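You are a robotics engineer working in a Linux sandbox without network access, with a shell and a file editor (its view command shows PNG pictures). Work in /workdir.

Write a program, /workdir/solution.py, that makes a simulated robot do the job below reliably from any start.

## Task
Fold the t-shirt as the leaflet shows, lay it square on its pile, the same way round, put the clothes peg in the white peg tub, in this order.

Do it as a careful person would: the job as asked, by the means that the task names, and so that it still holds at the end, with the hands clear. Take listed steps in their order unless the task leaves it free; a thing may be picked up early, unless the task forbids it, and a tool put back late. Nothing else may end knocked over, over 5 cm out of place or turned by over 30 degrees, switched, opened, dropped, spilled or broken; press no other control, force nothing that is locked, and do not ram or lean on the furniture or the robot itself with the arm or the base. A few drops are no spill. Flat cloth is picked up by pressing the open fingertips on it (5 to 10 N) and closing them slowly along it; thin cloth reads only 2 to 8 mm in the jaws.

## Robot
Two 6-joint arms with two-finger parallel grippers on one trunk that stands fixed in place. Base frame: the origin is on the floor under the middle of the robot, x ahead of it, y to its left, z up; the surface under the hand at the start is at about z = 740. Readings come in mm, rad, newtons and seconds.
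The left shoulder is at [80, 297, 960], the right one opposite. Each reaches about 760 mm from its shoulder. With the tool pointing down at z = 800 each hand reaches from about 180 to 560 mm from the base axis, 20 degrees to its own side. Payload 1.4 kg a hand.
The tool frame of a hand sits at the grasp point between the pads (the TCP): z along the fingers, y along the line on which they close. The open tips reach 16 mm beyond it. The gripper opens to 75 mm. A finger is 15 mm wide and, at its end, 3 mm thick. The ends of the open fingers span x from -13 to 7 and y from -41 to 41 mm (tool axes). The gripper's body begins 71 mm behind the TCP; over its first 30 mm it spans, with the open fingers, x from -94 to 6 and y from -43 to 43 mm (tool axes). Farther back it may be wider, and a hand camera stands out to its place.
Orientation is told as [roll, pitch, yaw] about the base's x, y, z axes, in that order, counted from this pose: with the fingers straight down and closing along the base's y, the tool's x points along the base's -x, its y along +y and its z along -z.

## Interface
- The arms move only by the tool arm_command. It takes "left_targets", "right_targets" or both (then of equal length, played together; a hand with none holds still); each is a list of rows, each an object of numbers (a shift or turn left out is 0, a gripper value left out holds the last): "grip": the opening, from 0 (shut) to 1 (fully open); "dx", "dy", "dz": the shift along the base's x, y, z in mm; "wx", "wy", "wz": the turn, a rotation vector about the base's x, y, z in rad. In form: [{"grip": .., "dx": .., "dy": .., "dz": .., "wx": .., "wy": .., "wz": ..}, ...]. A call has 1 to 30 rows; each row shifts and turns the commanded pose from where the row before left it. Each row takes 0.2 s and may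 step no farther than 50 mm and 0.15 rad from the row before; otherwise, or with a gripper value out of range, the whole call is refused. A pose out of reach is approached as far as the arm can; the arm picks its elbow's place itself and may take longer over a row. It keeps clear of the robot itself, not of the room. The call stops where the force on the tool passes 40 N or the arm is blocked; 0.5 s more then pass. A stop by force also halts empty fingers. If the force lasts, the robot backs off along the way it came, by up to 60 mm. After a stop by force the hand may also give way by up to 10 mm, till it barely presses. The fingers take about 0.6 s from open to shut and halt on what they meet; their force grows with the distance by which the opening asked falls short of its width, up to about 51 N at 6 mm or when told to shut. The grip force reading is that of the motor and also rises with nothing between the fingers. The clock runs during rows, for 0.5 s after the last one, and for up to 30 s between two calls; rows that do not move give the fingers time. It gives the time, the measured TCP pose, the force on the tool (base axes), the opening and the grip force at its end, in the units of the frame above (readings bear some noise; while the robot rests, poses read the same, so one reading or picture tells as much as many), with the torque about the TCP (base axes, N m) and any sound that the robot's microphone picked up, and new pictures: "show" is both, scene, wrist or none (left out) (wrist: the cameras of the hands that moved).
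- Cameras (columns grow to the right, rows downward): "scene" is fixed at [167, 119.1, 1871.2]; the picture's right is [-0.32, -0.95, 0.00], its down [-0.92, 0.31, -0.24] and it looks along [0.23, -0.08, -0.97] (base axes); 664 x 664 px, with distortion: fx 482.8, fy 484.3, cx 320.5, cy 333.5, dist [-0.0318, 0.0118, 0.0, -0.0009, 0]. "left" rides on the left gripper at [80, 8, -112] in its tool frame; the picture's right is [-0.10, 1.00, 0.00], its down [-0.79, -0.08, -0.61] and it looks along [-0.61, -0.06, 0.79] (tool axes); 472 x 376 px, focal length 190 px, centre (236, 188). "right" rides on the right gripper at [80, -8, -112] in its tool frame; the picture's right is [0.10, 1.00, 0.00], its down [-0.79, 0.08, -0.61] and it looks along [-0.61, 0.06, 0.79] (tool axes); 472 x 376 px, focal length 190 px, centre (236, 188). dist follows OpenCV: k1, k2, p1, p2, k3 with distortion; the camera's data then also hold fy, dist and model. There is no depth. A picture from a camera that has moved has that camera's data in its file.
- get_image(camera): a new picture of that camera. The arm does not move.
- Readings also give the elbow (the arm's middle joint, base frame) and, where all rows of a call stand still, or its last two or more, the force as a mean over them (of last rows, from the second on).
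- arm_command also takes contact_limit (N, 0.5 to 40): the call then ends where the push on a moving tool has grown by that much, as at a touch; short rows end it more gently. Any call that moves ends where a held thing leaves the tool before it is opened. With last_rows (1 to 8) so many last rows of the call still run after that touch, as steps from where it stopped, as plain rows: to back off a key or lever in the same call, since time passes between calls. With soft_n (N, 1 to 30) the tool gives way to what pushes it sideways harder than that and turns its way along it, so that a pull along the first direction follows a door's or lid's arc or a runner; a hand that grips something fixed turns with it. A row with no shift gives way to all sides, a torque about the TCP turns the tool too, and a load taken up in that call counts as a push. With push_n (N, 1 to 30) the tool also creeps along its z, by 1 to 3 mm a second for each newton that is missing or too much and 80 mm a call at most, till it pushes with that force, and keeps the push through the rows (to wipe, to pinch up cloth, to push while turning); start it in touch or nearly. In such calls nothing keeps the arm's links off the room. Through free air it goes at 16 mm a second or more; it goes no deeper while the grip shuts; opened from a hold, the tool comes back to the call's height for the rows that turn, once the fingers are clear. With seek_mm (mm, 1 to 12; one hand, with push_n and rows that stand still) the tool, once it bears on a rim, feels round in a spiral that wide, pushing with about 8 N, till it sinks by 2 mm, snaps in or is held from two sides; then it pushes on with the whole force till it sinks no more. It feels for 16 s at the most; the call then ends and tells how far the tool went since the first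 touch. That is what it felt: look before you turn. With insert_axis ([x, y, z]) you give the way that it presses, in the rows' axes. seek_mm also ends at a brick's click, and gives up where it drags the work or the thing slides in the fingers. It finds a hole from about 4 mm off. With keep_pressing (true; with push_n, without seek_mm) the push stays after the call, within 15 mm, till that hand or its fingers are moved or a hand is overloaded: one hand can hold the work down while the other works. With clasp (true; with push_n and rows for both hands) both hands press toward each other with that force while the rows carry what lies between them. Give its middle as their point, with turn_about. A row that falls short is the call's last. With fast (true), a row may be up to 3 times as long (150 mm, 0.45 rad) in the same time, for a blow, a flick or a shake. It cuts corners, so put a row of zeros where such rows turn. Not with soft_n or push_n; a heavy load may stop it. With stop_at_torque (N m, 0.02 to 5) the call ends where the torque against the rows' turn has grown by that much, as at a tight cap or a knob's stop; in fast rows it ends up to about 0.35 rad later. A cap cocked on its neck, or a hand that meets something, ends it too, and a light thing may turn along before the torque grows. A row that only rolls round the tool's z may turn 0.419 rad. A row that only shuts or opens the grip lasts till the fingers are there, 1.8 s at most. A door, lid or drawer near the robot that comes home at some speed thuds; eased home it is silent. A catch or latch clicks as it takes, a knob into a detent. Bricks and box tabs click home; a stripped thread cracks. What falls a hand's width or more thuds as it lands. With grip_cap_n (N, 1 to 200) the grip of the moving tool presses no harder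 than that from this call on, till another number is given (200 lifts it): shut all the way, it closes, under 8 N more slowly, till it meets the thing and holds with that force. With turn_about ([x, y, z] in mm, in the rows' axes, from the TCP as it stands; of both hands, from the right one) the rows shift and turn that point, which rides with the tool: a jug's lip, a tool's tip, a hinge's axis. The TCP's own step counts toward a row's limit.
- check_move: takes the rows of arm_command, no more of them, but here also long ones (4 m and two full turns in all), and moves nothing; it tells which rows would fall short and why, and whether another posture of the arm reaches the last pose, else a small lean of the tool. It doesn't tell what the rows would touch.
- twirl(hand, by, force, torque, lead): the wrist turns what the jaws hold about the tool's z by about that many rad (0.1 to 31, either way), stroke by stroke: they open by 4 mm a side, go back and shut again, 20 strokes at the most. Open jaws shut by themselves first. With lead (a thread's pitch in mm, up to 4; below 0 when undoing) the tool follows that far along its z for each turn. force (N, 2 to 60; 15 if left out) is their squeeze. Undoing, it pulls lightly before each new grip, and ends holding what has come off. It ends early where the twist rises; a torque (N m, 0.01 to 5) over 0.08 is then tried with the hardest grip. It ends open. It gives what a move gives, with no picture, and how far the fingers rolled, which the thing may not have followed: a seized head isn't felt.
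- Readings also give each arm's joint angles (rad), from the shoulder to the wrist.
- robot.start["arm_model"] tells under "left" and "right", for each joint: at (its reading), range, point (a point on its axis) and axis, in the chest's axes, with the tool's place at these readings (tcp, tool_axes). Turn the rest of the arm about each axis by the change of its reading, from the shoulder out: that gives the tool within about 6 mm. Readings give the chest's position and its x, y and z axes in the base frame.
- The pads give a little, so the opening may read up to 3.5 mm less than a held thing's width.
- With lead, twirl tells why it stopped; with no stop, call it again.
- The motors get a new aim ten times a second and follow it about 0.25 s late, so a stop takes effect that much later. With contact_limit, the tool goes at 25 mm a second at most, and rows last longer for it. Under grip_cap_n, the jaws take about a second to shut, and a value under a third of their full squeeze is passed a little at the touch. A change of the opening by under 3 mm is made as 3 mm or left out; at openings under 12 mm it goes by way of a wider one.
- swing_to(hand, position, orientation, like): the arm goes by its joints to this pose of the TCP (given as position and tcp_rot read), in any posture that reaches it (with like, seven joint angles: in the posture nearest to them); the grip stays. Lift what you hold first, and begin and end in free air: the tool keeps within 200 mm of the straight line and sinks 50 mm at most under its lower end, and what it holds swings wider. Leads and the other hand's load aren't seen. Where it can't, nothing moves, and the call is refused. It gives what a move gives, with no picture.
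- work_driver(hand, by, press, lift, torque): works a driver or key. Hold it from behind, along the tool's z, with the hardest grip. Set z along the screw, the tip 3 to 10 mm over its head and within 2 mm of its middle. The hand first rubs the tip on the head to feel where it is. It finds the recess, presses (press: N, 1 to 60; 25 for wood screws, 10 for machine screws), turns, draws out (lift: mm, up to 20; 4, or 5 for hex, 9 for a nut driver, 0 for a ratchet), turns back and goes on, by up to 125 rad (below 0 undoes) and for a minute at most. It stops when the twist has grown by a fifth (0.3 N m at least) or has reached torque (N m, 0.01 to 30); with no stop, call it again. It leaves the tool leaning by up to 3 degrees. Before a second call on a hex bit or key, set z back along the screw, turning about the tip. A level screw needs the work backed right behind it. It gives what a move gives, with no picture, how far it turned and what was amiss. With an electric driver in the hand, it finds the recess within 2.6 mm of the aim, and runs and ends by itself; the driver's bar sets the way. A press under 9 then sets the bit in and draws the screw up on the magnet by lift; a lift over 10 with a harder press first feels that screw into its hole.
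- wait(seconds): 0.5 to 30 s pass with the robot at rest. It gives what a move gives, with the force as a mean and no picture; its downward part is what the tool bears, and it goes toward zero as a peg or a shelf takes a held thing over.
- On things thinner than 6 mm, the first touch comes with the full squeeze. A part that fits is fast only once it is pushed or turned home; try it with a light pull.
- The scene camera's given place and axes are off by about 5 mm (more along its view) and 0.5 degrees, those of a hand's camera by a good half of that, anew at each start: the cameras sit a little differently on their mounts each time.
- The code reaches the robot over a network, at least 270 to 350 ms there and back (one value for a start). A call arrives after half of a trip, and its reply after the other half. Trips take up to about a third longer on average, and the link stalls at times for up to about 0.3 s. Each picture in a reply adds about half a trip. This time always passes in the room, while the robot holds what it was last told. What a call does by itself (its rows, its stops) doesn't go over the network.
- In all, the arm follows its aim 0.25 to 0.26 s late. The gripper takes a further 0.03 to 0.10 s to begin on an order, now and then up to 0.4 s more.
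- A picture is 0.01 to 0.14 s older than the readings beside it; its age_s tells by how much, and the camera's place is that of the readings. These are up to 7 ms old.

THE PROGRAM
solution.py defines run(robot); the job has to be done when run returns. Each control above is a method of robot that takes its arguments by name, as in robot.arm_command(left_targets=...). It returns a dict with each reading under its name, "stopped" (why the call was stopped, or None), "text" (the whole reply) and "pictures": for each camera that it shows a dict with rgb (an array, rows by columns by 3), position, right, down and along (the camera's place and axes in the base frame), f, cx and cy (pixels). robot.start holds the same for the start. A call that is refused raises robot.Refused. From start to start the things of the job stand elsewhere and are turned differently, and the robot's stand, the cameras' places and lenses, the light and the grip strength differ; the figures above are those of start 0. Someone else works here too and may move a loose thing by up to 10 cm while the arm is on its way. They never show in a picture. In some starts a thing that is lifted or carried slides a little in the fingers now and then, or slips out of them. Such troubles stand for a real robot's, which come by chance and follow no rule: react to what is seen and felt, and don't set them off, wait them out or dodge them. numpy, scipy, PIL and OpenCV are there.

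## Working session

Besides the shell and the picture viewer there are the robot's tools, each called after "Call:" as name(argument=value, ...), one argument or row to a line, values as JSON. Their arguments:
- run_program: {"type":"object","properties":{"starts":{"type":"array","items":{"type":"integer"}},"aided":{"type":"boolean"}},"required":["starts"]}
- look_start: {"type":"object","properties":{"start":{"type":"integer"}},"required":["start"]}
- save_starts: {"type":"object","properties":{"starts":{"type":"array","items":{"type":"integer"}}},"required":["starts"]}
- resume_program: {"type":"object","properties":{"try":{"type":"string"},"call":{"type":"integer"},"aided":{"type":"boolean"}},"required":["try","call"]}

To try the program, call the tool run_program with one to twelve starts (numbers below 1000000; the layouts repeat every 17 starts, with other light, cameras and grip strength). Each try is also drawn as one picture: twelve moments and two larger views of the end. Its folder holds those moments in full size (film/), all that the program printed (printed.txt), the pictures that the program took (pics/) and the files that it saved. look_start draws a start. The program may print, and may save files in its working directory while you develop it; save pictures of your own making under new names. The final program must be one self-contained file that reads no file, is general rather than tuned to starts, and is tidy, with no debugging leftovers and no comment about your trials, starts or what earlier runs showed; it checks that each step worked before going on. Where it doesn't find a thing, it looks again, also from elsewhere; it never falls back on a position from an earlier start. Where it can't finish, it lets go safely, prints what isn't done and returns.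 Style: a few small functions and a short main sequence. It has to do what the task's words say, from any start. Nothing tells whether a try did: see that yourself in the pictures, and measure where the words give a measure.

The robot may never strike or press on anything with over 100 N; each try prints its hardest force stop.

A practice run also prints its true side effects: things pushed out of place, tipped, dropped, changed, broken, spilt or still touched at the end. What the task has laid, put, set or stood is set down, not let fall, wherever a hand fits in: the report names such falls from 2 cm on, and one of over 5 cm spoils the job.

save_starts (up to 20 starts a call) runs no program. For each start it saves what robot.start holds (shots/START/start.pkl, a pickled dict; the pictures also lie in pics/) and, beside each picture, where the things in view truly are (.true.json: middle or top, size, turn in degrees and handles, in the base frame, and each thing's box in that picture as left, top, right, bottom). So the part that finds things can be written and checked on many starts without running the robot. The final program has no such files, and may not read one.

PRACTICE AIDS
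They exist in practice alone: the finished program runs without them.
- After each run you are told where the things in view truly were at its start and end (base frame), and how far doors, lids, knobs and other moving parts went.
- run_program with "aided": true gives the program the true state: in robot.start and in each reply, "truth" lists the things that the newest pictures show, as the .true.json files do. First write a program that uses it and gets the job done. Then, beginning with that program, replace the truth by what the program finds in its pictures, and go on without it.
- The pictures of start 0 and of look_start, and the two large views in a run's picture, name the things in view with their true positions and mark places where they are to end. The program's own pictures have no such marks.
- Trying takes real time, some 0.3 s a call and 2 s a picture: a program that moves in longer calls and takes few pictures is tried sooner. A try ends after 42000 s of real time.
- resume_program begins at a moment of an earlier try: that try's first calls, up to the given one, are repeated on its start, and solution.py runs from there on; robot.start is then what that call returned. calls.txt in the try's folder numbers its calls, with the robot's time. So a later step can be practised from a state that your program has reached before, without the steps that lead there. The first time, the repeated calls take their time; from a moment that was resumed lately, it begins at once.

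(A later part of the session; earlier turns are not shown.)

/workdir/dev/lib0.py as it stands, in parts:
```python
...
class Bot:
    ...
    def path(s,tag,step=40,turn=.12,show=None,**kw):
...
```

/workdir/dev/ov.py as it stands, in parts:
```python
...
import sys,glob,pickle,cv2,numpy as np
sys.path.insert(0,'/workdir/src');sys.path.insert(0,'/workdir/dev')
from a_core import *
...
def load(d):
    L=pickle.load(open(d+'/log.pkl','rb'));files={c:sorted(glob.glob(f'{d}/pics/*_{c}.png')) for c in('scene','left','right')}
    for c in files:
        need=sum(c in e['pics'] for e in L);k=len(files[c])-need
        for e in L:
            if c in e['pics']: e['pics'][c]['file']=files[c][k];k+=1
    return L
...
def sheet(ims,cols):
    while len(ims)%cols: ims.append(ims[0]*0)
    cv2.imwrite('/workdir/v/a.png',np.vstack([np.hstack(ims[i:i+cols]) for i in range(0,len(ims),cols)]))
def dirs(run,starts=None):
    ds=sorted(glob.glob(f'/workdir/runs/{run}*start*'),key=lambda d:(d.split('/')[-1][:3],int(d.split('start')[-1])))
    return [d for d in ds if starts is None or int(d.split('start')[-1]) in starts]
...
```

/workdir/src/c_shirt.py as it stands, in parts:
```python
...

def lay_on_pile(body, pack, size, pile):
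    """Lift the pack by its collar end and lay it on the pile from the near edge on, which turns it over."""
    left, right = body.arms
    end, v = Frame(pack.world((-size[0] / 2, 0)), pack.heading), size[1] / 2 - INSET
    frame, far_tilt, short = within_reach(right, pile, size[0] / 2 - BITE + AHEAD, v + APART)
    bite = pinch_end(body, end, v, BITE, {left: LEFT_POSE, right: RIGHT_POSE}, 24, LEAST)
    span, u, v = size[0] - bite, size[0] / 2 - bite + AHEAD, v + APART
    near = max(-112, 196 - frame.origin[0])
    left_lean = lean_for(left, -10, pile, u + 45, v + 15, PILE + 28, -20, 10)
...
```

Call:
run_program(
  starts=[0,1,2,4,5,7,8,9,10,12,3,6],
  aided=true,
)

```text
start 0: the program ran to its end; ended at 351 s after 123 calls; force stops 0; side effects: club peg was dropped, not set down; picture: runs/014_start0/film.png
truly, at the start (base frame, mm): blue club t-shirt middle [434.0, 30.0, 742.0], its own corners (two of the hem, then the upper outer ends) [[174.0, -152.0, 742.0], [174.0, 212.0, 743.0], [561.0, 305.0, 743.0], [561.0, -245.0, 743.0]], the middle of its top edge [658.0, 30.0, 742.0], 100% lying open; clothes peg middle [428.0, -221.0, 748.0], turned 5.0 degrees; folded blue t-shirt middle [339.0, 411.0, 771.0], turned -88.0 degrees; folded blue t-shirt middle [350.0, 405.0, 750.0], turned -90.0 degrees; field tray middle [315.0, -397.0, 755.0], turned -90.0 degrees; peg tub middle [584.0, 408.0, 756.0], turned -105.0 degrees; landing cloth middle [547.0, -381.0, 769.0], its own corners [[525.0, -363.0, 767.0], [570.0, -483.0, 745.0], [479.0, -280.0, 766.0], [564.0, -322.0, 740.0]], 16% lying open; leaflet middle [758.0, 354.0, 873.0], turned -90.0 degrees
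truly, at the end (base frame, mm): blue club t-shirt middle [412.0, 15.0, 750.0], its own corners (two of the hem, then the upper outer ends) [[305.0, 75.0, 747.0], [282.0, 11.0, 746.0], [413.0, 75.0, 745.0], [385.0, -19.0, 749.0]], the middle of its top edge [301.0, 49.0, 742.0], 28% lying open; clothes peg middle [504.0, 460.0, 748.0], turned -179.0 degrees; white peg tub top [585.0, 408.0, 744.0], turned -104.0 degrees; folded blue t-shirt middle [339.0, 411.0, 771.0], turned -88.0 degrees; field tray middle [315.0, -397.0, 755.0], turned -90.0 degrees; folded blue t-shirt middle [350.0, 405.0, 750.0], turned -90.0 degrees; landing cloth middle [548.0, -381.0, 769.0], its own corners [[525.0, -363.0, 767.0], [570.0, -483.0, 745.0], [480.0, -278.0, 766.0], [564.0, -322.0, 740.0]], 15% lying open; peg tub middle [585.0, 408.0, 756.0], turned -104.0 degrees

start 1: the program ran to its end; ended at 357 s after 127 calls; force stops 3, the hardest at 40 N; side effects: club peg was dropped, not set down; picture: runs/014_start1/film.png
truly, at the start (base frame, mm): blue club t-shirt middle [434.0, -70.0, 742.0], its own corners (two of the hem, then the upper outer ends) [[174.0, -252.0, 742.0], [174.0, 112.0, 743.0], [561.0, 205.0, 743.0], [561.0, -345.0, 743.0]], the middle of its top edge [658.0, -70.0, 742.0], 100% lying open; clothes peg middle [291.0, -291.0, 748.0], turned 9.0 degrees; white peg tub top [597.0, 289.0, 744.0], turned -90.0 degrees; folded blue t-shirt middle [363.0, 326.0, 771.0], turned -76.0 degrees; folded blue t-shirt middle [377.0, 328.0, 750.0], turned -79.0 degrees; field tray middle [315.0, -497.0, 755.0], turned -90.0 degrees
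truly, at the end (base frame, mm): blue club t-shirt middle [409.0, -41.0, 751.0], its own corners (two of the hem, then the upper outer ends) [[313.0, 45.0, 746.0], [284.0, -44.0, 746.0], [401.0, -1.0, 752.0], [366.0, -84.0, 751.0]], the middle of its top edge [297.0, 5.0, 742.0], 29% lying open; clothes peg middle [469.0, 288.0, 789.0], turned 0.0 degrees; white peg tub top [597.0, 289.0, 744.0], turned -90.0 degrees; field tray middle [315.0, -497.0, 755.0], turned -90.0 degrees; folded blue t-shirt middle [363.0, 326.0, 771.0], turned -76.0 degrees; folded blue t-shirt middle [377.0, 328.0, 750.0], turned -79.0 degrees; landing cloth middle [547.0, -481.0, 769.0], its own corners [[525.0, -463.0, 767.0], [570.0, -583.0, 745.0], [479.0, -380.0, 766.0], [564.0, -422.0, 740.0]], 16% lying open

start 2: the program ran to its end; ended at 360 s after 130 calls; force stops 2, the hardest at 40 N; side effects: club peg was dropped, not set down; picture: runs/014_start2/film.png
truly, at the start (base frame, mm): blue club t-shirt middle [434.0, -20.0, 742.0], its own corners (two of the hem, then the upper outer ends) [[174.0, -202.0, 742.0], [174.0, 162.0, 743.0], [561.0, 255.0, 743.0], [561.0, -295.0, 743.0]], the middle of its top edge [658.0, -20.0, 742.0], 100% lying open; clothes peg middle [386.0, -232.0, 748.0], turned 17.0 degrees; white peg tub top [566.0, 408.0, 744.0], turned -66.0 degrees; field tray middle [315.0, -447.0, 755.0], turned -90.0 degrees; landing cloth middle [547.0, -431.0, 769.0], its own corners [[525.0, -413.0, 767.0], [570.0, -533.0, 745.0], [479.0, -330.0, 766.0], [564.0, -372.0, 740.0]], 16% lying open; folded blue t-shirt middle [323.0, 381.0, 771.0], turned -100.0 degrees; folded blue t-shirt middle [331.0, 365.0, 750.0], turned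 -102.0 degrees; peg tub middle [566.0, 408.0, 756.0], turned -66.0 degrees; leaflet middle [756.0, 326.0, 873.0], turned -88.0 degrees
truly, at the end (base frame, mm): blue club t-shirt middle [404.0, 21.0, 751.0], its own corners (two of the hem, then the upper outer ends) [[308.0, 76.0, 744.0], [279.0, 15.0, 746.0], [399.0, 77.0, 746.0], [368.0, -26.0, 749.0]], the middle of its top edge [287.0, 55.0, 742.0], 27% lying open; clothes peg middle [494.0, 349.0, 749.0], turned 136.0 degrees; white peg tub top [566.0, 409.0, 744.0], turned -65.0 degrees; field tray middle [315.0, -447.0, 755.0], turned -90.0 degrees; folded blue t-shirt middle [323.0, 381.0, 771.0], turned -100.0 degrees; folded blue t-shirt middle [331.0, 365.0, 750.0], turned -102.0 degrees; landing cloth middle [548.0, -431.0, 769.0], its own corners [[525.0, -413.0, 767.0], [570.0, -533.0, 745.0], [481.0, -327.0, 766.0], [564.0, -372.0, 740.0]], 15% lying open; peg tub middle [566.0, 409.0, 756.0], turned -65.0 degrees

start 4: the program ran to its end; ended at 347 s after 127 calls; force stops 2, the hardest at 40 N; side effects: club peg was dropped, not set down; picture: runs/014_start4/film.png
truly, at the start (base frame, mm): blue club t-shirt middle [434.0, -20.0, 742.0], its own corners (two of the hem, then the upper outer ends) [[174.0, -202.0, 742.0], [174.0, 162.0, 743.0], [561.0, 255.0, 743.0], [561.0, -295.0, 743.0]], the middle of its top edge [658.0, -20.0, 742.0], 100% lying open; clothes peg middle [379.0, -260.0, 748.0], turned 11.0 degrees; white peg tub top [591.0, 393.0, 744.0], turned -83.0 degrees; folded blue t-shirt middle [363.0, 389.0, 771.0], turned -83.0 degrees; folded blue t-shirt middle [377.0, 387.0, 750.0], turned -86.0 degrees; peg tub middle [591.0, 393.0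, 756.0], turned -83.0 degrees; field tray middle [315.0, -447.0, 755.0], turned -90.0 degrees; leaflet middle [764.0, 305.0, 873.0], turned -93.0 degrees
truly, at the end (base frame, mm): blue club t-shirt middle [392.0, -19.0, 750.0], its own corners (two of the hem, then the upper outer ends) [[280.0, 48.0, 745.0], [281.0, -27.0, 746.0], [377.0, 20.0, 753.0], [353.0, -80.0, 750.0]], the middle of its top edge [275.0, 14.0, 742.0], 27% lying open; clothes peg middle [455.0, 369.0, 789.0], turned 4.0 degrees; white peg tub top [591.0, 393.0, 744.0], turned -83.0 degrees; field tray middle [315.0, -447.0, 755.0], turned -90.0 degrees; folded blue t-shirt middle [363.0, 389.0, 771.0], turned -83.0 degrees; folded blue t-shirt middle [377.0, 387.0, 750.0], turned -86.0 degrees; landing cloth middle [547.0, -431.0, 769.0], its own corners [[525.0, -413.0, 767.0], [570.0, -533.0, 745.0], [479.0, -330.0, 766.0], [564.0, -372.0, 740.0]], 16% lying open

start 5: the program ran to its end; ended at 347 s after 126 calls; force stops 2, the hardest at 40 N; side effects: none; picture: runs/014_start5/film.png
truly, at the start (base frame, mm): blue club t-shirt middle [434.0, 30.0, 742.0], its own corners (two of the hem, then the upper outer ends) [[174.0, -152.0, 742.0], [174.0, 212.0, 743.0], [561.0, 305.0, 743.0], [561.0, -245.0, 743.0]], the middle of its top edge [658.0, 30.0, 742.0], 100% lying open; clothes peg middle [405.0, -200.0, 748.0], turned -17.0 degrees; white peg tub top [559.0, 431.0, 744.0], turned -118.0 degrees; folded blue t-shirt middle [316.0, 416.0, 771.0], turned -93.0 degrees; folded blue t-shirt middle [325.0, 405.0, 750.0], turned -95.0 degrees; peg tub middle [559.0, 431.0, 756.0], turned -118.0 degrees; field tray middle [315.0, -397.0, 755.0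], turned -90.0 degrees
truly, at the end (base frame, mm): blue club t-shirt middle [402.0, 9.0, 751.0], its own corners (two of the hem, then the upper outer ends) [[316.0, 66.0, 747.0], [288.0, 9.0, 746.0], [400.0, 55.0, 754.0], [361.0, -26.0, 749.0]], the middle of its top edge [287.0, 39.0, 752.0], 28% lying open; clothes peg middle [423.0, 416.0, 789.0], turned 9.0 degrees; white peg tub top [559.0, 431.0, 744.0], turned -118.0 degrees; folded blue t-shirt middle [315.0, 420.0, 771.0], turned -90.0 degrees; field tray middle [315.0, -397.0, 755.0], turned -90.0 degrees; folded blue t-shirt middle [325.0, 408.0, 750.0], turned -94.0 degrees; landing cloth middle [547.0, -381.0, 769.0], its own corners [[525.0, -363.0, 767.0], [570.0, -483.0, 745.0], [479.0, -280.0, 766.0], [564.0, -322.0, 740.0]], 16% lying open; peg tub middle [559.0, 431.0, 756.0], turned -118.0 degrees

start 7: the program ran to its end; ended at 346 s after 124 calls; force stops 0; side effects: club peg was dropped, not set down; picture: runs/014_start7/film.png
truly, at the start (base frame, mm): blue club t-shirt middle [434.0, -120.0, 742.0], its own corners (two of the hem, then the upper outer ends) [[174.0, -302.0, 742.0], [174.0, 62.0, 743.0], [561.0, 155.0, 743.0], [561.0, -395.0, 743.0]], the middle of its top edge [658.0, -120.0, 742.0], 100% lying open; clothes peg middle [346.0, -375.0, 748.0], turned -15.0 degrees; white peg tub top [602.0, 287.0, 744.0], turned -93.0 degrees; folded blue t-shirt middle [374.0, 308.0, 771.0], turned -89.0 degrees; folded blue t-shirt middle [383.0, 301.0, 750.0], turned -91.0 degrees; field tray middle [315.0, -547.0, 755.0], turned -90.0 degrees; landing cloth middle [547.0, -531.0, 769.0], its own corners [[525.0, -513.0, 767.0], [570.0, -633.0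, 745.0], [479.0, -430.0, 766.0], [564.0, -472.0, 740.0]], 16% lying open
truly, at the end (base frame, mm): blue club t-shirt middle [407.0, -101.0, 751.0], its own corners (two of the hem, then the upper outer ends) [[327.0, -50.0, 747.0], [288.0, -100.0, 746.0], [397.0, -50.0, 754.0], [367.0, -141.0, 753.0]], the middle of its top edge [287.0, -60.0, 742.0], 28% lying open; clothes peg middle [537.0, 251.0, 748.0], turned 76.0 degrees; white peg tub top [602.0, 287.0, 744.0], turned -93.0 degrees; field tray middle [315.0, -547.0, 755.0], turned -90.0 degrees; folded blue t-shirt middle [374.0, 308.0, 771.0], turned -89.0 degrees; folded blue t-shirt middle [383.0, 301.0, 750.0], turned -91.0 degrees; landing cloth middle [550.0, -530.0, 768.0], its own corners [[526.0, -513.0, 766.0], [570.0, -633.0, 745.0], [484.0, -425.0, 770.0], [563.0, -472.0, 740.0]], 16% lying open

start 8: the program ran to its end; ended at 365 s after 134 calls; force stops 2, the hardest at 40 N; side effects: club peg was dropped, not set down; picture: runs/014_start8/film.png
truly, at the start (base frame, mm): blue club t-shirt middle [434.0, -70.0, 742.0], its own corners (two of the hem, then the upper outer ends) [[174.0, -252.0, 742.0], [174.0, 112.0, 743.0], [561.0, 205.0, 743.0], [561.0, -345.0, 743.0]], the middle of its top edge [658.0, -70.0, 742.0], 100% lying open; clothes peg middle [333.0, -308.0, 748.0], turned 8.0 degrees; white peg tub top [597.0, 306.0, 744.0], turned -83.0 degrees; folded blue t-shirt middle [383.0, 349.0, 771.0], turned -88.0 degrees; folded blue t-shirt middle [392.0, 342.0, 750.0], turned -91.0 degrees; field tray middle [315.0, -497.0, 755.0], turned -90.0 degrees; landing cloth middle [547.0, -481.0, 769.0], its own corners [[525.0, -463.0, 767.0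], [570.0, -583.0, 745.0], [479.0, -380.0, 766.0], [564.0, -422.0, 740.0]], 16% lying open; peg tub middle [597.0, 306.0, 756.0], turned -83.0 degrees
truly, at the end (base frame, mm): blue club t-shirt middle [389.0, -11.0, 750.0], its own corners (two of the hem, then the upper outer ends) [[300.0, 81.0, 745.0], [257.0, 8.0, 746.0], [383.0, 25.0, 751.0], [340.0, -41.0, 749.0]], the middle of its top edge [288.0, 45.0, 742.0], 29% lying open; clothes peg middle [459.0, 295.0, 790.0], turned -4.0 degrees; white peg tub top [597.0, 306.0, 744.0], turned -83.0 degrees; field tray middle [315.0, -497.0, 755.0], turned -90.0 degrees; folded blue t-shirt middle [383.0, 349.0, 771.0], turned -88.0 degrees; folded blue t-shirt middle [392.0, 342.0, 750.0], turned -91.0 degrees; landing cloth middle [547.0, -481.0, 769.0], its own corners [[525.0, -463.0, 767.0], [570.0, -583.0, 745.0], [479.0, -380.0, 766.0], [564.0, -422.0, 740.0]], 16% lying open

start 9: the program ran to its end; ended at 353 s after 123 calls; force stops 0; side effects: club peg was dropped, not set down; picture: runs/014_start9/film.png
truly, at the start (base frame, mm): blue club t-shirt middle [434.0, -70.0, 742.0], its own corners (two of the hem, then the upper outer ends) [[174.0, -252.0, 742.0], [174.0, 112.0, 743.0], [561.0, 205.0, 743.0], [561.0, -345.0, 743.0]], the middle of its top edge [658.0, -70.0, 742.0], 100% lying open; clothes peg middle [323.0, -333.0, 748.0], turned -2.0 degrees; white peg tub top [588.0, 283.0, 744.0], turned -96.0 degrees; folded blue t-shirt middle [369.0, 339.0, 771.0], turned -84.0 degrees; folded blue t-shirt middle [383.0, 336.0, 750.0], turned -87.0 degrees; peg tub middle [588.0, 283.0, 756.0], turned -96.0 degrees; field tray middle [315.0, -497.0,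 755.0], turned -90.0 degrees
truly, at the end (base frame, mm): blue club t-shirt middle [414.0, -37.0, 751.0], its own corners (two of the hem, then the upper outer ends) [[313.0, 23.0, 745.0], [303.0, -31.0, 743.0], [407.0, 25.0, 745.0], [375.0, -82.0, 750.0]], the middle of its top edge [297.0, -3.0, 742.0], 27% lying open; clothes peg middle [462.0, 284.0, 789.0], turned -1.0 degrees; white peg tub top [588.0, 283.0, 744.0], turned -96.0 degrees; field tray middle [315.0, -497.0, 755.0], turned -90.0 degrees; folded blue t-shirt middle [369.0, 339.0, 771.0], turned -84.0 degrees; folded blue t-shirt middle [383.0, 336.0, 750.0], turned -87.0 degrees; landing cloth middle [548.0, -481.0, 769.0], its own corners [[525.0, -463.0, 767.0], [570.0, -583.0, 745.0], [480.0, -378.0, 766.0], [564.0, -422.0, 740.0]], 15% lying open

start 10: the program ran to its end; ended at 339 s after 120 calls; force stops 1, the hardest at 40 N; side effects: club peg was dropped, not set down; picture: runs/014_start10/film.png
truly, at the start (base frame, mm): blue club t-shirt middle [434.0, 30.0, 742.0], its own corners (two of the hem, then the upper outer ends) [[174.0, -152.0, 742.0], [174.0, 212.0, 743.0], [561.0, 305.0, 743.0], [561.0, -245.0, 743.0]], the middle of its top edge [658.0, 30.0, 742.0], 100% lying open; clothes peg middle [322.0, -224.0, 748.0], turned 3.0 degrees; white peg tub top [562.0, 449.0, 744.0], turned -59.0 degrees; folded blue t-shirt middle [319.0, 402.0, 771.0], turned -86.0 degrees; folded blue t-shirt middle [333.0, 398.0, 750.0], turned -88.0 degrees; field tray middle [315.0, -397.0, 755.0], turned -90.0 degrees; landing cloth middle [547.0, -381.0, 769.0], its own corners [[525.0, -363.0, 767.0], [570.0, -483.0, 745.0], [479.0, -280.0, 766.0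], [564.0, -322.0, 740.0]], 16% lying open; peg tub middle [562.0, 449.0, 756.0], turned -59.0 degrees
truly, at the end (base frame, mm): blue club t-shirt middle [386.0, 12.0, 750.0], its own corners (two of the hem, then the upper outer ends) [[289.0, 106.0, 747.0], [266.0, 25.0, 745.0], [394.0, 63.0, 750.0], [336.0, -46.0, 751.0]], the middle of its top edge [274.0, 63.0, 742.0], 27% lying open; clothes peg middle [502.0, 379.0, 749.0], turned 165.0 degrees; white peg tub top [562.0, 449.0, 744.0], turned -59.0 degrees; folded blue t-shirt middle [319.0, 402.0, 771.0], turned -86.0 degrees; field tray middle [315.0, -397.0, 755.0], turned -90.0 degrees; folded blue t-shirt middle [333.0, 398.0, 750.0], turned -88.0 degrees; landing cloth middle [547.0, -381.0, 769.0], its own corners [[525.0, -363.0, 767.0], [570.0, -483.0, 745.0], [479.0, -280.0, 766.0], [564.0, -322.0, 740.0]], 16% lying open; peg tub middle [562.0, 449.0, 756.0], turned -59.0 degrees

start 12: the program ran to its end; ended at 357 s after 128 calls; force stops 0; side effects: club peg was dropped, not set down; picture: runs/014_start12/film.png
truly, at the start (base frame, mm): blue club t-shirt middle [434.0, -120.0, 742.0], its own corners (two of the hem, then the upper outer ends) [[174.0, -302.0, 742.0], [174.0, 62.0, 743.0], [561.0, 155.0, 743.0], [561.0, -395.0, 743.0]], the middle of its top edge [658.0, -120.0, 742.0], 100% lying open; clothes peg middle [305.0, -345.0, 748.0], turned 8.0 degrees; white peg tub top [605.0, 261.0, 744.0], turned -87.0 degrees; folded blue t-shirt middle [360.0, 295.0, 771.0], turned -82.0 degrees; folded blue t-shirt middle [373.0, 295.0, 750.0], turned -84.0 degrees; field tray middle [315.0, -547.0, 755.0], turned -90.0 degrees; landing cloth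 middle [547.0, -531.0, 769.0], its own corners [[525.0, -513.0, 767.0], [570.0, -633.0, 745.0], [479.0, -430.0, 766.0], [564.0, -472.0, 740.0]], 16% lying open
truly, at the end (base frame, mm): blue club t-shirt middle [395.0, -49.0, 752.0], its own corners (two of the hem, then the upper outer ends) [[321.0, 114.0, 742.0], [282.0, -45.0, 744.0], [388.0, -19.0, 746.0], [353.0, -109.0, 753.0]], the middle of its top edge [283.0, -22.0, 742.0], 31% lying open; clothes peg middle [465.0, 270.0, 789.0], turned -1.0 degrees; white peg tub top [605.0, 261.0, 744.0], turned -87.0 degrees; field tray middle [315.0, -547.0, 755.0], turned -90.0 degrees; folded blue t-shirt middle [360.0, 295.0, 771.0], turned -82.0 degrees; folded blue t-shirt middle [373.0, 295.0, 750.0], turned -84.0 degrees; landing cloth middle [548.0, -531.0, 769.0], its own corners [[525.0, -513.0, 767.0], [570.0, -633.0, 745.0], [481.0, -427.0, 766.0], [564.0, -472.0, 740.0]], 15% lying open

start 3: the program ran to its end; ended at 218 s after 77 calls; force stops 1, the hardest at 40 N; side effects: none; picture: runs/014_start3/film.png
truly, at the start (base frame, mm): blue club t-shirt middle [484.0, 80.0, 742.0], its own corners (two of the hem, then the upper outer ends) [[224.0, -102.0, 742.0], [224.0, 262.0, 743.0], [611.0, 355.0, 743.0], [611.0, -195.0, 743.0]], the middle of its top edge [708.0, 80.0, 742.0], 100% lying open; clothes peg middle [397.0, -182.0, 748.0], turned -24.0 degrees; white peg tub top [632.0, 454.0, 744.0], turned -82.0 degrees; folded blue t-shirt middle [375.0, 496.0, 771.0], turned -92.0 degrees; field tray middle [365.0, -347.0, 755.0], turned -90.0 degrees; folded blue t-shirt middle [384.0, 486.0, 750.0], turned -95.0 degrees; landing cloth middle [597.0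, -331.0, 769.0], its own corners [[575.0, -313.0, 767.0], [620.0, -433.0, 745.0], [529.0, -230.0, 766.0], [614.0, -272.0, 740.0]], 16% lying open; peg tub middle [632.0, 454.0, 756.0], turned -82.0 degrees
truly, at the end (base frame, mm): blue club t-shirt middle [508.0, 33.0, 746.0], its own corners (two of the hem, then the upper outer ends) [[267.0, 10.0, 754.0], [272.0, 68.0, 756.0], [628.0, -26.0, 747.0], [623.0, 67.0, 751.0]], the middle of its top edge [728.0, 34.0, 742.0], 56% lying open; clothes peg middle [397.0, -182.0, 748.0], turned -24.0 degrees; white peg tub top [632.0, 454.0, 744.0], turned -82.0 degrees; folded blue t-shirt middle [375.0, 496.0, 771.0], turned -92.0 degrees; folded blue t-shirt middle [384.0, 486.0, 750.0], turned -95.0 degrees; field tray middle [365.0, -347.0, 755.0], turned -90.0 degrees

start 6: the program ran to its end; ended at 364 s after 128 calls; force stops 0; side effects: club peg was dropped, not set down; picture: runs/014_start6/film.png
truly, at the start (base frame, mm): blue club t-shirt middle [434.0, 80.0, 742.0], its own corners (two of the hem, then the upper outer ends) [[174.0, -102.0, 742.0], [174.0, 262.0, 743.0], [561.0, 355.0, 743.0], [561.0, -195.0, 743.0]], the middle of its top edge [658.0, 80.0, 742.0], 100% lying open; clothes peg middle [346.0, -184.0, 748.0], turned 1.0 degrees; white peg tub top [533.0, 503.0, 744.0], turned -107.0 degrees; folded blue t-shirt middle [309.0, 500.0, 771.0], turned -88.0 degrees; folded blue t-shirt middle [319.0, 494.0, 750.0], turned -90.0 degrees; field tray middle [315.0, -347.0, 755.0], turned -90.0 degrees; peg tub middle [533.0, 503.0, 756.0], turned -107.0 degrees; landing cloth middle [547.0, -331.0, 769.0], its own corners [[525.0, -313.0, 767.0], [570.0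, -433.0, 745.0], [479.0, -230.0, 766.0], [564.0, -272.0, 740.0]], 16% lying open
truly, at the end (base frame, mm): blue club t-shirt middle [402.0, 8.0, 751.0], its own corners (two of the hem, then the upper outer ends) [[307.0, 77.0, 748.0], [297.0, 10.0, 745.0], [398.0, 68.0, 745.0], [365.0, -29.0, 751.0]], the middle of its top edge [284.0, 44.0, 742.0], 27% lying open; clothes peg middle [378.0, 214.0, 748.0], turned -4.0 degrees; white peg tub top [533.0, 503.0, 744.0], turned -107.0 degrees; folded blue t-shirt middle [309.0, 500.0, 771.0], turned -88.0 degrees; folded blue t-shirt middle [319.0, 494.0, 750.0], turned -90.0 degrees; field tray middle [315.0, -347.0, 755.0], turned -90.0 degrees; peg tub middle [533.0, 503.0, 756.0], turned -107.0 degrees; landing cloth middle [547.0, -331.0, 769.0], its own corners [[525.0, -313.0, 767.0], [570.0, -433.0, 745.0], [479.0, -230.0, 766.0], [564.0, -272.0, 740.0]], 16% lying open
```

```bash
cd /workdir; for s in 0 1 2 4 5 7 8 9 10 12 3 6; do echo "== $s"; grep -E "pinch_end|not done|!!|pack |strip " runs/014_start$s/log.txt | awk '/pinch_end/{split($0,a," w "); printf "%s%s:%s ", $1,$5,a[2]; next}{print ""; print}' | grep -v '^$' | cut -c1-260; echo; done
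```

```text
== 0
   strip [397.5  24.2] 0.6 [476.9 213.6]
   strip [499.5  18.2] 2.2 [478.5 212.4]
53l:4.2 12.6  53r:3.4 50.7  
   pack [416.  14.] 3.6 [232.8 220.3]
   pack [398.6  13.7] -14.4 [234.9 216. ]
76l:0.0 36.6  76r:3.4 6.8  82l:0.0 39.6  82r:4.2 12.8  88l:0.0 38.2  
not done the end of the t-shirt could not be picked up
not done the peg tub was not found
    !! stopped in row 2 (left hand): the force on the tool changed by as much as was asked; the commanded pose now lies on the row's line, as far along as the tool got
    !! heard: thud

== 1
   strip [396.1 -70.6] -0.9 [474.1 209.3]
   strip [497.  -82.3] -0.8 [478.4 206.3]
    !! stopped in row 5 (right hand): the force on the tool passed its limit at 40 N (the readings are from after the stop); the commanded pose is now the measured one
51l:0.0 40.8  51r:3.2 53.9  57l:3.5 9.3  
   pack [403.  -80.8] -1.0 [233.4 209. ]
   pack [394.7 -40.6] -22.9 [234.4 210.6]
80l:0.0 40.9  80r:2.2 36.3  
    !! stopped in row 6 (right hand): the force on the tool passed its limit at 40 N (the readings are from after the stop); the commanded pose is now the measured one
86l:0.0 40.4  86r:0.0 38.4  
    !! stopped in row 5 (right hand): the force on the tool passed its limit at 40 N (the readings are from after the stop); the commanded pose is now the measured one
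93l:0.0 41.5  93r:0.3 53.9  
not done the end of the t-shirt could not be picked up
not done the peg tub was not found
    !! stopped in row 2 (left hand): the force on the tool changed by as much as was asked; the commanded pose now lies on the row's line, as far along as the tool got
    !! heard: thud

== 2
   strip [400.6 -22.2] -1.0 [474.8 207.4]
   strip [499.5 -35. ] 1.0 [474.4 204.6]
    !! stopped in row 5 (right hand): the force on the tool passed its limit at 40 N (the readings are from after the stop); the commanded pose is now the measured one
52l:1.3 53.0  52r:3.4 52.9  58l:4.4 52.5  
   pack [404.7 -18.7] 2.3 [233.5 208.2]
   pack [397.3  19.5] -12.0 [236.  206.3]
81l:0.0 40.9  81r:3.0 53.0  
    !! stopped in row 14 (right hand): the force on the tool passed its limit at 40 N (the readings are from after the stop); the commanded pose is now the measured one
87l:0.0 38.8  87r:2.9 52.6  93l:1.7 53.3  93r:4.4 53.0  
not done the end of the t-shirt could not be picked up
not done the peg tub was not found
    !! stopped in row 2 (left hand): the force on the tool changed by as much as was asked; the commanded pose now lies on the row's line, as far along as the tool got
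    !! heard: thud

== 4
   strip [411.4 -21.4] 0.2 [473.8 201.2]
   strip [498.4 -32. ] 0.0 [474.6 199.8]
49l:1.7 56.2  49r:1.9 56.5  
    !! stopped in row 9 (left hand): the force on the tool passed its limit at 40 N (the readings are from after the stop); the commanded pose is now the measured one
56l:2.9 55.9  56r:3.8 20.1  
   pack [408.7 -33.3] 0.4 [232.3 203.9]
   pack [385.1 -25.7] -12.8 [232.9 204. ]
82l:2.9 55.8  82r:2.2 56.3  
    !! stopped in row 6 (left hand): the force on the tool passed its limit at 40 N (the readings are from after the stop); the commanded pose is now the measured one
88l:0.0 42.9  88r:0.0 42.9  94l:3.1 56.3  94r:2.2 55.5  
not done the end of the t-shirt could not be picked up
not done the peg tub was not found
    !! stopped in row 2 (left hand): the force on the tool changed by as much as was asked; the commanded pose now lies on the row's line, as far along as the tool got
    !! heard: thud

== 5
   strip [402.5  31.2] -0.4 [472.4 207.5]
   strip [497.5  19.6] 2.0 [473.7 195.1]
49l:3.6 25.0  49r:2.7 24.0  
   pack [405.6  19.6] 2.7 [231.6 212. ]
   pack [392.9  14.4] -17.2 [235.4 213.2]
    !! stopped in row 6 (right hand): the force on the tool passed its limit at 40 N (the readings are from after the stop); the commanded pose is now the measured one
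72l:0.0 45.6  72r:0.0 42.5  
    !! right hand out of reach, approached as far as the arm can: row 6 (row 6: the arm would meet the robot's body; short by 6.0 mm and 0.017 rad) | stopped in row 6 (right hand): the force on the tool passed its limit at 40 N (the readings are from after the
78l:0.0 41.1  78r:0.0 39.8  
    !! right hand out of reach, approached as far as the arm can: row 6 (row 6: the arm would meet the robot's body; short by 12.0 mm and 0.035 rad)
84l:0.0 45.4  84r:0.0 44.8  
not done the end of the t-shirt could not be picked up
not done the peg tub was not found
    !! stopped in row 10 (left hand): the force on the tool changed by as much as was asked; the commanded pose now lies on the row's line, as far along as the tool got

== 7
   strip [ 405.1 -117.9] -1.1 [474.4 208. ]
   strip [ 496.9 -132.2] 1.8 [478.5 206.8]
51l:4.0 14.2  51r:1.8 53.6  57r:3.6 5.8  
   pack [ 410.4 -135.7] 1.9 [232.7 211.9]
   pack [392.5 -98.6] -19.5 [239.9 213.6]
81l:0.0 41.2  81r:0.0 40.5  87l:0.0 41.5  87r:1.4 54.2  93l:1.8 53.8  93r:1.4 53.8  
not done the end of the t-shirt could not be picked up
not done the peg tub was not found
    !! stopped in row 2 (left hand): the force on the tool changed by as much as was asked; the commanded pose now lies on the row's line, as far along as the tool got
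    !! heard: thud

== 8
   strip [403.4 -54. ] 0.0 [478.6 212.4]
   strip [502.  -68.5] 1.4 [477.  205.3]
    !! stopped in row 5 (right hand): the force on the tool passed its limit at 40 N (the readings are from after the stop); the commanded pose is now the measured one
53l:2.2 56.4  53r:2.9 56.0  59l:3.8 56.0  
   pack [400.9 -51.6] 3.2 [231.2 217.6]
   pack [397.2 -13.5] -22.4 [232.1 217.9]
83l:2.1 55.9  83r:3.8 10.1  89l:2.5 55.7  89r:2.2 56.2  
    !! stopped in row 15 (right hand): the force on the tool passed its limit at 40 N (the readings are from after the stop); the commanded pose is now the measured one
95l:2.9 55.9  95r:1.7 56.6  
not done the end of the t-shirt could not be picked up
not done the peg tub was not found
    !! stopped in row 3 (left hand): the force on the tool changed by as much as was asked; the commanded pose now lies on the row's line, as far along as the tool got
    !! heard: thud

== 9
   strip [402.1 -73.4] -0.2 [474.5 208.9]
   strip [498.1 -89.4] 0.3 [476.7 206.9]
49l:2.2 60.1  49r:2.8 59.8  55l:3.2 60.4  
   pack [407.6 -81.1] -0.3 [234.4 208.4]
   pack [399.3 -42.5] -15.9 [234.4 208.7]
79l:2.0 60.1  79r:0.0 0.0  85l:2.0 60.4  85r:2.5 7.3  91l:0.0 46.0  91r:0.0 46.3  
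not done the end of the t-shirt could not be picked up
not done the peg tub was not found
    !! stopped in row 2 (left hand): the force on the tool changed by as much as was asked; the commanded pose now lies on the row's line, as far along as the tool got
    !! heard: thud

== 10
   strip [408.8  30.7] -0.5 [475.2 198. ]
   strip [498.5  12.8] 1.9 [477.5 199.2]
50l:4.2 9.4  50r:3.4 53.4  
   pack [404.7   1.7] -2.3 [234.8 202.1]
   pack [403.6  13.3] -20.8 [237.6 200.4]
75l:3.5 6.8  75r:2.2 52.5  81l:3.9 13.9  81r:3.8 14.0  
    !! stopped in row 13 (right hand): the force on the tool passed its limit at 40 N (the readings are from after the stop); the commanded pose is now the measured one
87l:2.5 53.0  87r:2.3 53.6  
not done the end of the t-shirt could not be picked up
not done the peg tub was not found
    !! stopped in row 2 (left hand): the force on the tool changed by as much as was asked; the commanded pose now lies on the row's line, as far along as the tool got
    !! heard: thud

== 12
   strip [ 407.4 -115.1] -1.2 [465.9 210.8]
   strip [ 492.9 -128.5] -0.8 [470.  206.7]
53l:1.8 57.6  53r:4.6 8.7  59l:2.6 58.2  
   pack [ 410.3 -120.2] -2.6 [232.  213.9]
   pack [397.4 -83.4] -20.9 [233.8 216.1]
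82l:3.2 58.1  82r:0.0 44.2  88l:3.4 58.3  88r:0.0 39.7  94l:4.2 58.1  94r:0.0 43.7  
not done the end of the t-shirt could not be picked up
not done the peg tub was not found
    !! stopped in row 2 (left hand): the force on the tool changed by as much as was asked; the commanded pose now lies on the row's line, as far along as the tool got
    !! heard: thud

== 3
   strip [456.4  76.6] 0.9 [474.2 212.9]
   strip [500.   30.3] -4.7 [472.  219.4]
52l:1.4 51.1  52r:3.1 51.1  58l:2.0 28.4  
    !! stopped in row 11 (left hand): the force on the tool passed its limit at 40 N (the readings are from after the stop); the commanded pose is now the measured one
64l:1.7 51.1  
not done the end of the t-shirt could not be picked up
not done the clothes peg could not be put in the tub

== 6
   strip [405.   74.7] -0.1 [473.4 214. ]
   strip [498.7  24.4] -4.0 [473.3 212.5]
51l:2.2 10.1  51r:3.3 53.2  57l:4.1 7.6  
   pack [399.8  30.5] -3.5 [233.5 215.5]
   pack [394.1  12.8] -14.4 [234.4 212.8]
80l:0.0 28.2  80r:1.5 52.9  86l:0.0 36.0  86r:4.1 9.4  92l:0.0 40.8  
not done the end of the t-shirt could not be picked up
not done the peg tub was not found
    !! stopped in row 2 (left hand): the force on the tool changed by as much as was asked; the commanded pose now lies on the row's line, as far along as the tool got
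    !! heard: thud
```

```bash
cd /workdir && grep -v "spot" runs/014_start0/log.txt | sed -n '/ swivel /,$p' | cut -c1-140 | grep -v "hover" | head -120
```

```text
 63 swivel    t=192.3 T=92818 l tip [412.4  15.5 748.2] miss [-3.6  1.5  0.2] F [-1.1, -2.1, 6.1] w 74.9 0.1 
 64 swivel    t=199.3 T=93871 l tip [417.9  -6.7 842.9] miss [ 7.9 -6.7  4.9] F [-2.2, -0.3, -1.3] w 74.9 0.1 
 65 travel    t=202.7 T=93886 l tip [341.4 134.8 947.2] miss [ 1.4 -0.2 -2.8] F [8.5, -4.9, 2.5] w 74.9 0.0 
 65 travel    t=202.7 T=93886 r tip [ 337.2 -132.2  948. ] miss [-2.8  2.8 -2. ] F [-7.2, -4.3, -2.6] w 74.9 0.1 
 66 travel    t=205.4 T=93894 l tip [450.9 135.  948.7] miss [ 0.9 -0.  -1.3] F [-10.3, 3.4, -4.2] w 74.9 0.0 
 66 travel    t=205.4 T=93894 r tip [ 453.6 -134.9  952.3] miss [3.6 0.1 2.3] F [-10.3, -2.8, -3.3] w 74.9 0.1 
   pack [398.6  13.7] -14.4 [234.9 216. ]
   truth [[[343, 142, 743], [276, -57, 759], [496, -115, 755], [546, 94, 749]], 777, [305, 44, 742], [[312, 72, 748], [288, -1, 746], [418, 
 67 travel    t=209.2 T=93902 r tip [ 250.  -468.9 1005.3] miss [0.  1.1 5.3] F [3.8, -3.7, 3.3] w 74.9 0.0 
 68 travel    t=212.5 T=93910 l tip [286.6 402.4 993.1] miss [-3.4  2.4  3.1] F [6.3, 1.7, 3.2] w 74.9 0.2 
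   see folded (array([320., 405.]), -5) true (array([326.1, 407.8]), -88.0)
 69 travel    t=214.6 T=93916 l tip [274.2 406.3 997.2] miss [-1.  -2.6  1.2] F [4.4, 0.2, 4.0] w 74.9 0.1 
 70 travel    t=217.1 T=93922 l tip [398.4 401.8 992.8] miss [ 3.6  3.4 -3.2] F [-7.8, 0.1, -4.9] w 74.9 0.1 
   pile [322.5 405.3] 1.1 [226.2 200.5] [289.5 408.7] true (array([326.1, 407.8]), 2.0)
   short (62, 0)
 71 travel    t=222.2 T=93933 l tip [394.4 121.6 888.8] miss [-3.6  0.4 -1.2] F [-0.1, 0.7, 2.4] w 74.9 0.0 
 71 travel    t=222.2 T=93933 r tip [343.6 -86.6 886.2] miss [-2.5 -6.5 -3.8] F [-4.7, -2.2, -0.6] w 74.9 0.2 
 72 travel    t=223.9 T=93938 l tip [307.  131.2 849.6] miss [-8.1  6.6 -4.4] F [4.2, -0.8, -0.1] w 45.2 0.1 
 72 travel    t=223.9 T=93938 r tip [267.1 -56.8 853.3] miss [-6.1 -8.  -0.7] F [5.3, 0.8, 0.1] w 44.8 0.1 
 75 pinch     t=232.2 T=94241 l tip [316.8 123.4 740.5] miss [-16.8  11.4  -5.5] F [-6.7, 3.8, 12.2] w 0.0 36.6 
 75 pinch     t=232.2 T=94241 r tip [286.5 -41.1 742.8] miss [-7.7 -0.1 -3.2] F [-6.6, -1.8, 12.0] w 3.4 6.8 
 76 pinch_end t=234.3 T=94430 l tip [334.3 111.5 756.6] miss [ 0.6 -0.4  0.6] F [-0.6, 0.8, -3.2] w 0.0 36.6 
 76 pinch_end t=234.3 T=94430 r tip [292.2 -37.4 758.7] miss [-2.   3.6  2.7] F [-2.0, 0.8, -4.5] w 3.4 6.8 
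 77 let_go    t=237.4 T=94650 l tip [333.9 110.2 843.2] miss [ 12.6 -10.2   7.2] F [-0.7, 1.1, -2.4] w 30.4 0.1 
 77 let_go    t=237.4 T=94650 r tip [290.5 -40.6 845.5] miss [10.3  5.6  9.5] F [-1.3, -0.4, -2.4] w 29.6 0.0 
 78 travel    t=239.8 T=94670 l tip [320.1 122.6 854.8] miss [ 3.  -2.8  0.8] F [3.5, -4.5, 0.3] w 52.4 0.0 
 78 travel    t=239.8 T=94670 r tip [277.3 -51.3 857.4] miss [2.5 0.  3.4] F [2.5, 1.9, -1.4] w 51.7 0.1 
 81 pinch     t=248.3 T=95019 l tip [322.7 121.8 741.3] miss [-15.8  11.1  -4.7] F [-7.6, 3.3, 13.4] w 0.4 51.2 
 81 pinch     t=248.3 T=95019 r tip [291.8 -42.2 744. ] miss [-7.3  0.1 -2. ] F [-6.6, -2.5, 12.6] w 4.6 13.4 
 82 pinch_end t=250.4 T=95219 l tip [338.1 113.  756.2] miss [-0.4  2.2  0.2] F [-1.2, -1.3, -3.4] w 0.0 39.6 
 82 pinch_end t=250.4 T=95219 r tip [296.3 -37.7 759.3] miss [-2.7  4.6  3.3] F [-1.5, 1.8, -3.6] w 4.2 12.8 
 83 let_go    t=253.5 T=95451 l tip [339.7 108.9 842.7] miss [ 13.6 -10.3   6.7] F [0.5, 1.4, -3.0] w 30.0 0.0 
 84 travel    t=255.7 T=95547 l tip [322.5 123.8 855.1] miss [ 2.6 -1.7  1.1] F [3.9, -5.1, 0.2] w 57.4 0.0 
 87 pinch     t=264.5 T=95880 l tip [324.7 122.5 739.8] miss [-18.6  13.   -6.2] F [-7.0, 4.0, 13.0] w 0.0 37.8 
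 88 pinch_end t=266.5 T=95950 l tip [341.7 112.2 756.9] miss [-1.6  2.7  0.9] F [-1.4, 1.0, -3.7] w 0.0 38.2 
 89 let_go    t=269.4 T=96032 l tip [343.6 108.6 846. ] miss [12.7 -9.3 10. ] F [-0.1, 1.1, -4.4] w 30.0 0.0 
not done the end of the t-shirt could not be picked up
 90 finish    t=271.1 T=96077 r tip [298.1 -37.8 766.2] miss [-1.  -0.1  1.2] F [-0.6, -1.6, -5.0] w 4.2 13.6 
 91 finish    t=273.2 T=96155 r tip [302.6 -32.8 852.3] miss [4.5 5.1 6.1] F [0.1, -2.2, -2.5] w 37.2 0.1 
 92 travel    t=278.7 T=96173 l tip [ 253.3  471.4 1001.2] miss [3.3 1.4 1.2] F [-5.6, -4.1, -3.8] w 74.9 0.1 
 92 travel    t=278.7 T=96173 r tip [ 250.7 -467.5  997. ] miss [ 0.7  2.5 -3. ] F [-4.1, 3.5, -3.4] w 74.9 0.1 
 93 travel    t=281.5 T=96178 r tip [ 337.8 -257.3  984.6] miss [-2.2  2.7 -5.4] F [-7.4, -1.1, -3.2] w 74.9 0.0 
   see clothes (array([ 409.5, -224.9]), np.float64(-176.7)) true (array([ 416. , -224.1]), 5.0)
 94 travel    t=284.2 T=96184 r tip [ 416.2 -226.7  856.4] miss [ 6.7 -1.8  1.4] F [-6.7, -2.0, -1.3] w 49.0 0.0 
   see clothes (array([ 414.2, -222.3]), np.float64(-174.5)) true (array([ 416. , -224.1]), 5.0)
 95 pick_peg  t=286.6 T=96190 r tip [ 417.8 -221.7  795.6] miss [3.6 0.6 5.6] F [0.9, -0.3, 2.9] w 49.0 0.1 
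   see clothes (array([ 414.3, -222. ]), np.float64(-174.8)) true (array([ 416. , -224.1]), 5.0)
 96 pick_peg  t=288.5 T=96195 r tip [ 414.5 -222.4  760.1] miss [ 0.2 -0.3 -0.9] F [1.3, -0.2, 1.6] w 49.0 0.1 
 97 pick_peg  t=290.2 T=96198 r tip [ 413.6 -221.7  746.4] miss [-0.7  0.3  1.4] F [0.9, -1.7, 1.7] w 49.0 0.2 
 98 pick_peg  t=291.9 T=96201 r tip [ 413.9 -222.   743.8] miss [-0.4  0.  -1.2] F [1.6, -0.4, 1.7] w 18.6 3.5 
 99 pick_peg  t=293.4 T=96206 r tip [ 414.8 -222.2  794.2] miss [ 0.5 -0.1 -0.8] F [-0.7, -1.2, -4.0] w 17.5 24.6 
100 travel    t=295.9 T=96213 r tip [338.7  24.2 838. ] miss [-1.3  4.2 -3. ] F [-7.2, -5.7, -0.9] w 17.5 24.2 
104 set_down  t=303.4 T=96320 r tip [342.4  25.  753. ] miss [2.4 5.  8. ] F [-1.9, -1.0, 6.3] w 17.5 24.1 
105 set_down  t=306.2 T=96384 r tip [340.5  21.1 851.3] miss [ 0.5  1.1 -3.7] F [0.4, -1.2, -2.5] w 31.2 0.0 
106 travel    t=310.3 T=96393 r tip [ 250.7 -471.  1001.2] miss [ 0.7 -1.   1.2] F [4.3, -3.5, 3.1] w 74.9 0.1 
107 travel    t=314.3 T=96404 l tip [288.   67.3 991.9] miss [-2.8 -3.2  1.9] F [-6.2, 5.9, -5.2] w 74.9 0.0 
   see clothes (array([341.1,  23.8]), np.float64(170.5)) true (array([340.7,  24.8]), -10.0)
108 travel    t=316.8 T=96411 l tip [342.4  22.7 853.9] miss [ 1.3 -1.1 -1.1] F [-5.9, 5.5, 0.1] w 49.0 0.1 
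   see clothes (array([344.9,  23.4]), np.float64(170.6)) true (array([340.7,  24.8]), -10.0)
109 pick_peg  t=319.1 T=96418 l tip [345.1  25.  791.4] miss [0.2 1.6 1.4] F [-1.2, -2.0, 2.5] w 49.0 0.1 
   see clothes (array([347. ,  23.2]), np.float64(171.6)) true (array([340.7,  24.8]), -10.0)
110 pick_peg  t=321.1 T=96431 l tip [345.4  24.3 760.2] miss [-1.7  1.  -0.8] F [-0.6, -1.5, 3.1] w 49.0 0.0 
111 pick_peg  t=322.9 T=96461 l tip [344.7  24.2 748.3] miss [-2.3  1.   3.3] F [-4.2, 2.5, 5.0] w 49.0 0.1 
112 pick_peg  t=324.6 T=96513 l tip [345.9  22.1 747.1] miss [-1.1 -1.2  2.1] F [-7.9, 4.3, 5.8] w 20.1 0.5 
113 pick_peg  t=326.1 T=96550 l tip [350.6  18.9 791.5] miss [ 3.6 -4.4 -3.5] F [0.3, -0.3, -3.3] w 18.2 24.8 
114 travel    t=329.9 T=96571 l tip [422.8 395.7 986.2] miss [ 2.8  5.7 -3.8] F [-9.6, -1.9, -5.3] w 18.2 25.2 
   see peg tub None true (array([571.1, 405.1]), -105.0)
115 travel    t=332.3 T=96578 l tip [441.  268.1 989.5] miss [ 1.  -1.9 -0.5] F [-11.4, 0.3, -6.9] w 18.2 25.1 
   see peg tub (array([573., 410.]), np.int64(73)) true (array([571.1, 405.1]), -105.0)
116 travel    t=334.7 T=96586 l tip [452.7 385.5 965.4] miss [1.9 1.7 0.4] F [-9.4, -1.9, -4.1] w 18.2 24.8 
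   see peg tub None true (array([571.1, 405.1]), -105.0)
117 travel    t=337.0 T=96594 l tip [436.4 266.9 991.8] miss [-3.6 -3.1  1.8] F [1.4, -0.6, -0.6] w 18.2 24.6 
   see peg tub (array([573., 410.]), np.int64(76)) true (array([571.1, 405.1]), -105.0)
118 travel    t=339.4 T=96602 l tip [449.4 385.6 965.2] miss [-1.4  1.8  0.2] F [-9.7, -1.3, -3.4] w 17.9 22.4 
   see peg tub None true (array([571.1, 405.1]), -105.0)
119 travel    t=342.0 T=96611 l tip [400.6 509.1 984.8] miss [ 0.6 -0.9 -5.2] F [-8.4, -4.5, -6.0] w 17.9 22.6 
   see peg tub (array([573., 405.]), np.int64(76)) true (array([571.1, 405.1]), -105.0)
120 travel    t=344.6 T=96620 l tip [449.5 377.3 971.1] miss [-1.  -2.6  6.1] F [-11.1, -1.7, -4.7] w 17.9 22.6 
   see peg tub None true (array([571.1, 405.1]), -105.0)
not done the peg tub was not found
121 finish    t=346.6 T=96629 l tip [449.5 377.3 956.5] miss [0. 0. 0.] F [-6.1, -1.0, -4.3] w 17.9 22.7 NOT OK
    !! stopped in row 2 (left hand): the force on the tool changed by as much as was asked; the commanded pose now lies on the row's line, a
122 finish    t=348.5 T=96635 l tip [ 459.9  378.3 1040.9] miss [10.4  1.   4.4] F [-1.8, 0.7, -4.4] w 38.0 0.0 
    !! heard: thud
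123 travel    t=350.8 T=96640 l tip [ 249.3  470.5 1008. ] miss [-0.7  0.5  8. ] F [3.7, 2.8, 3.9] w 74.9 0.1 
```

```bash
cd /workdir && cat > dev/pw.py <<'E'
"pw.py RUN starts cam cols scale 'slice' : wrist pictures of the last pinch stage, cropped round the tips"
import sys;sys.path.insert(0,'/workdir/dev')
from ov import *
run,starts,cams,cols,s=sys.argv[1],eval(sys.argv[2]),sys.argv[3].split(','),int(sys.argv[4]),float(sys.argv[5]);sel=eval(sys.argv[6]);ims=[]
for d in dirs(run,starts):
  L=load(d);k0=max([k for k,e in enumerate(L) if 'pilefit' in e.get('notes',{})][:1]+[0])
  for c in cams:
    for i,e in [(i,e) for i,e in enumerate(L) if i>k0 and e['who'] in('pinch','pinch_end','let_go','lay_on_pile') and c in e['pics']][sel]:
        im=cv2.imread(e['pics'][c]['file'])[40:260,126:346][::-1,::-1]
        im=cv2.resize(im,(int(220*s),)*2,interpolation=cv2.INTER_CUBIC);im=np.clip((im/255)**.75*300,0,255).astype('u1')
        cv2.putText(im,f"{d.split('start')[-1]}:{i+1}{c[0]} {e['rep'][c+'_gripper_width']}",(3,18),0,.55,(0,0,255),2);ims.append(im)
sheet(ims,cols)
E
python dev/pw.py 014 "[0,1,2,4,8,10]" left,right 6 1.05 "slice(0,3)"
```

```text
(no output)
```

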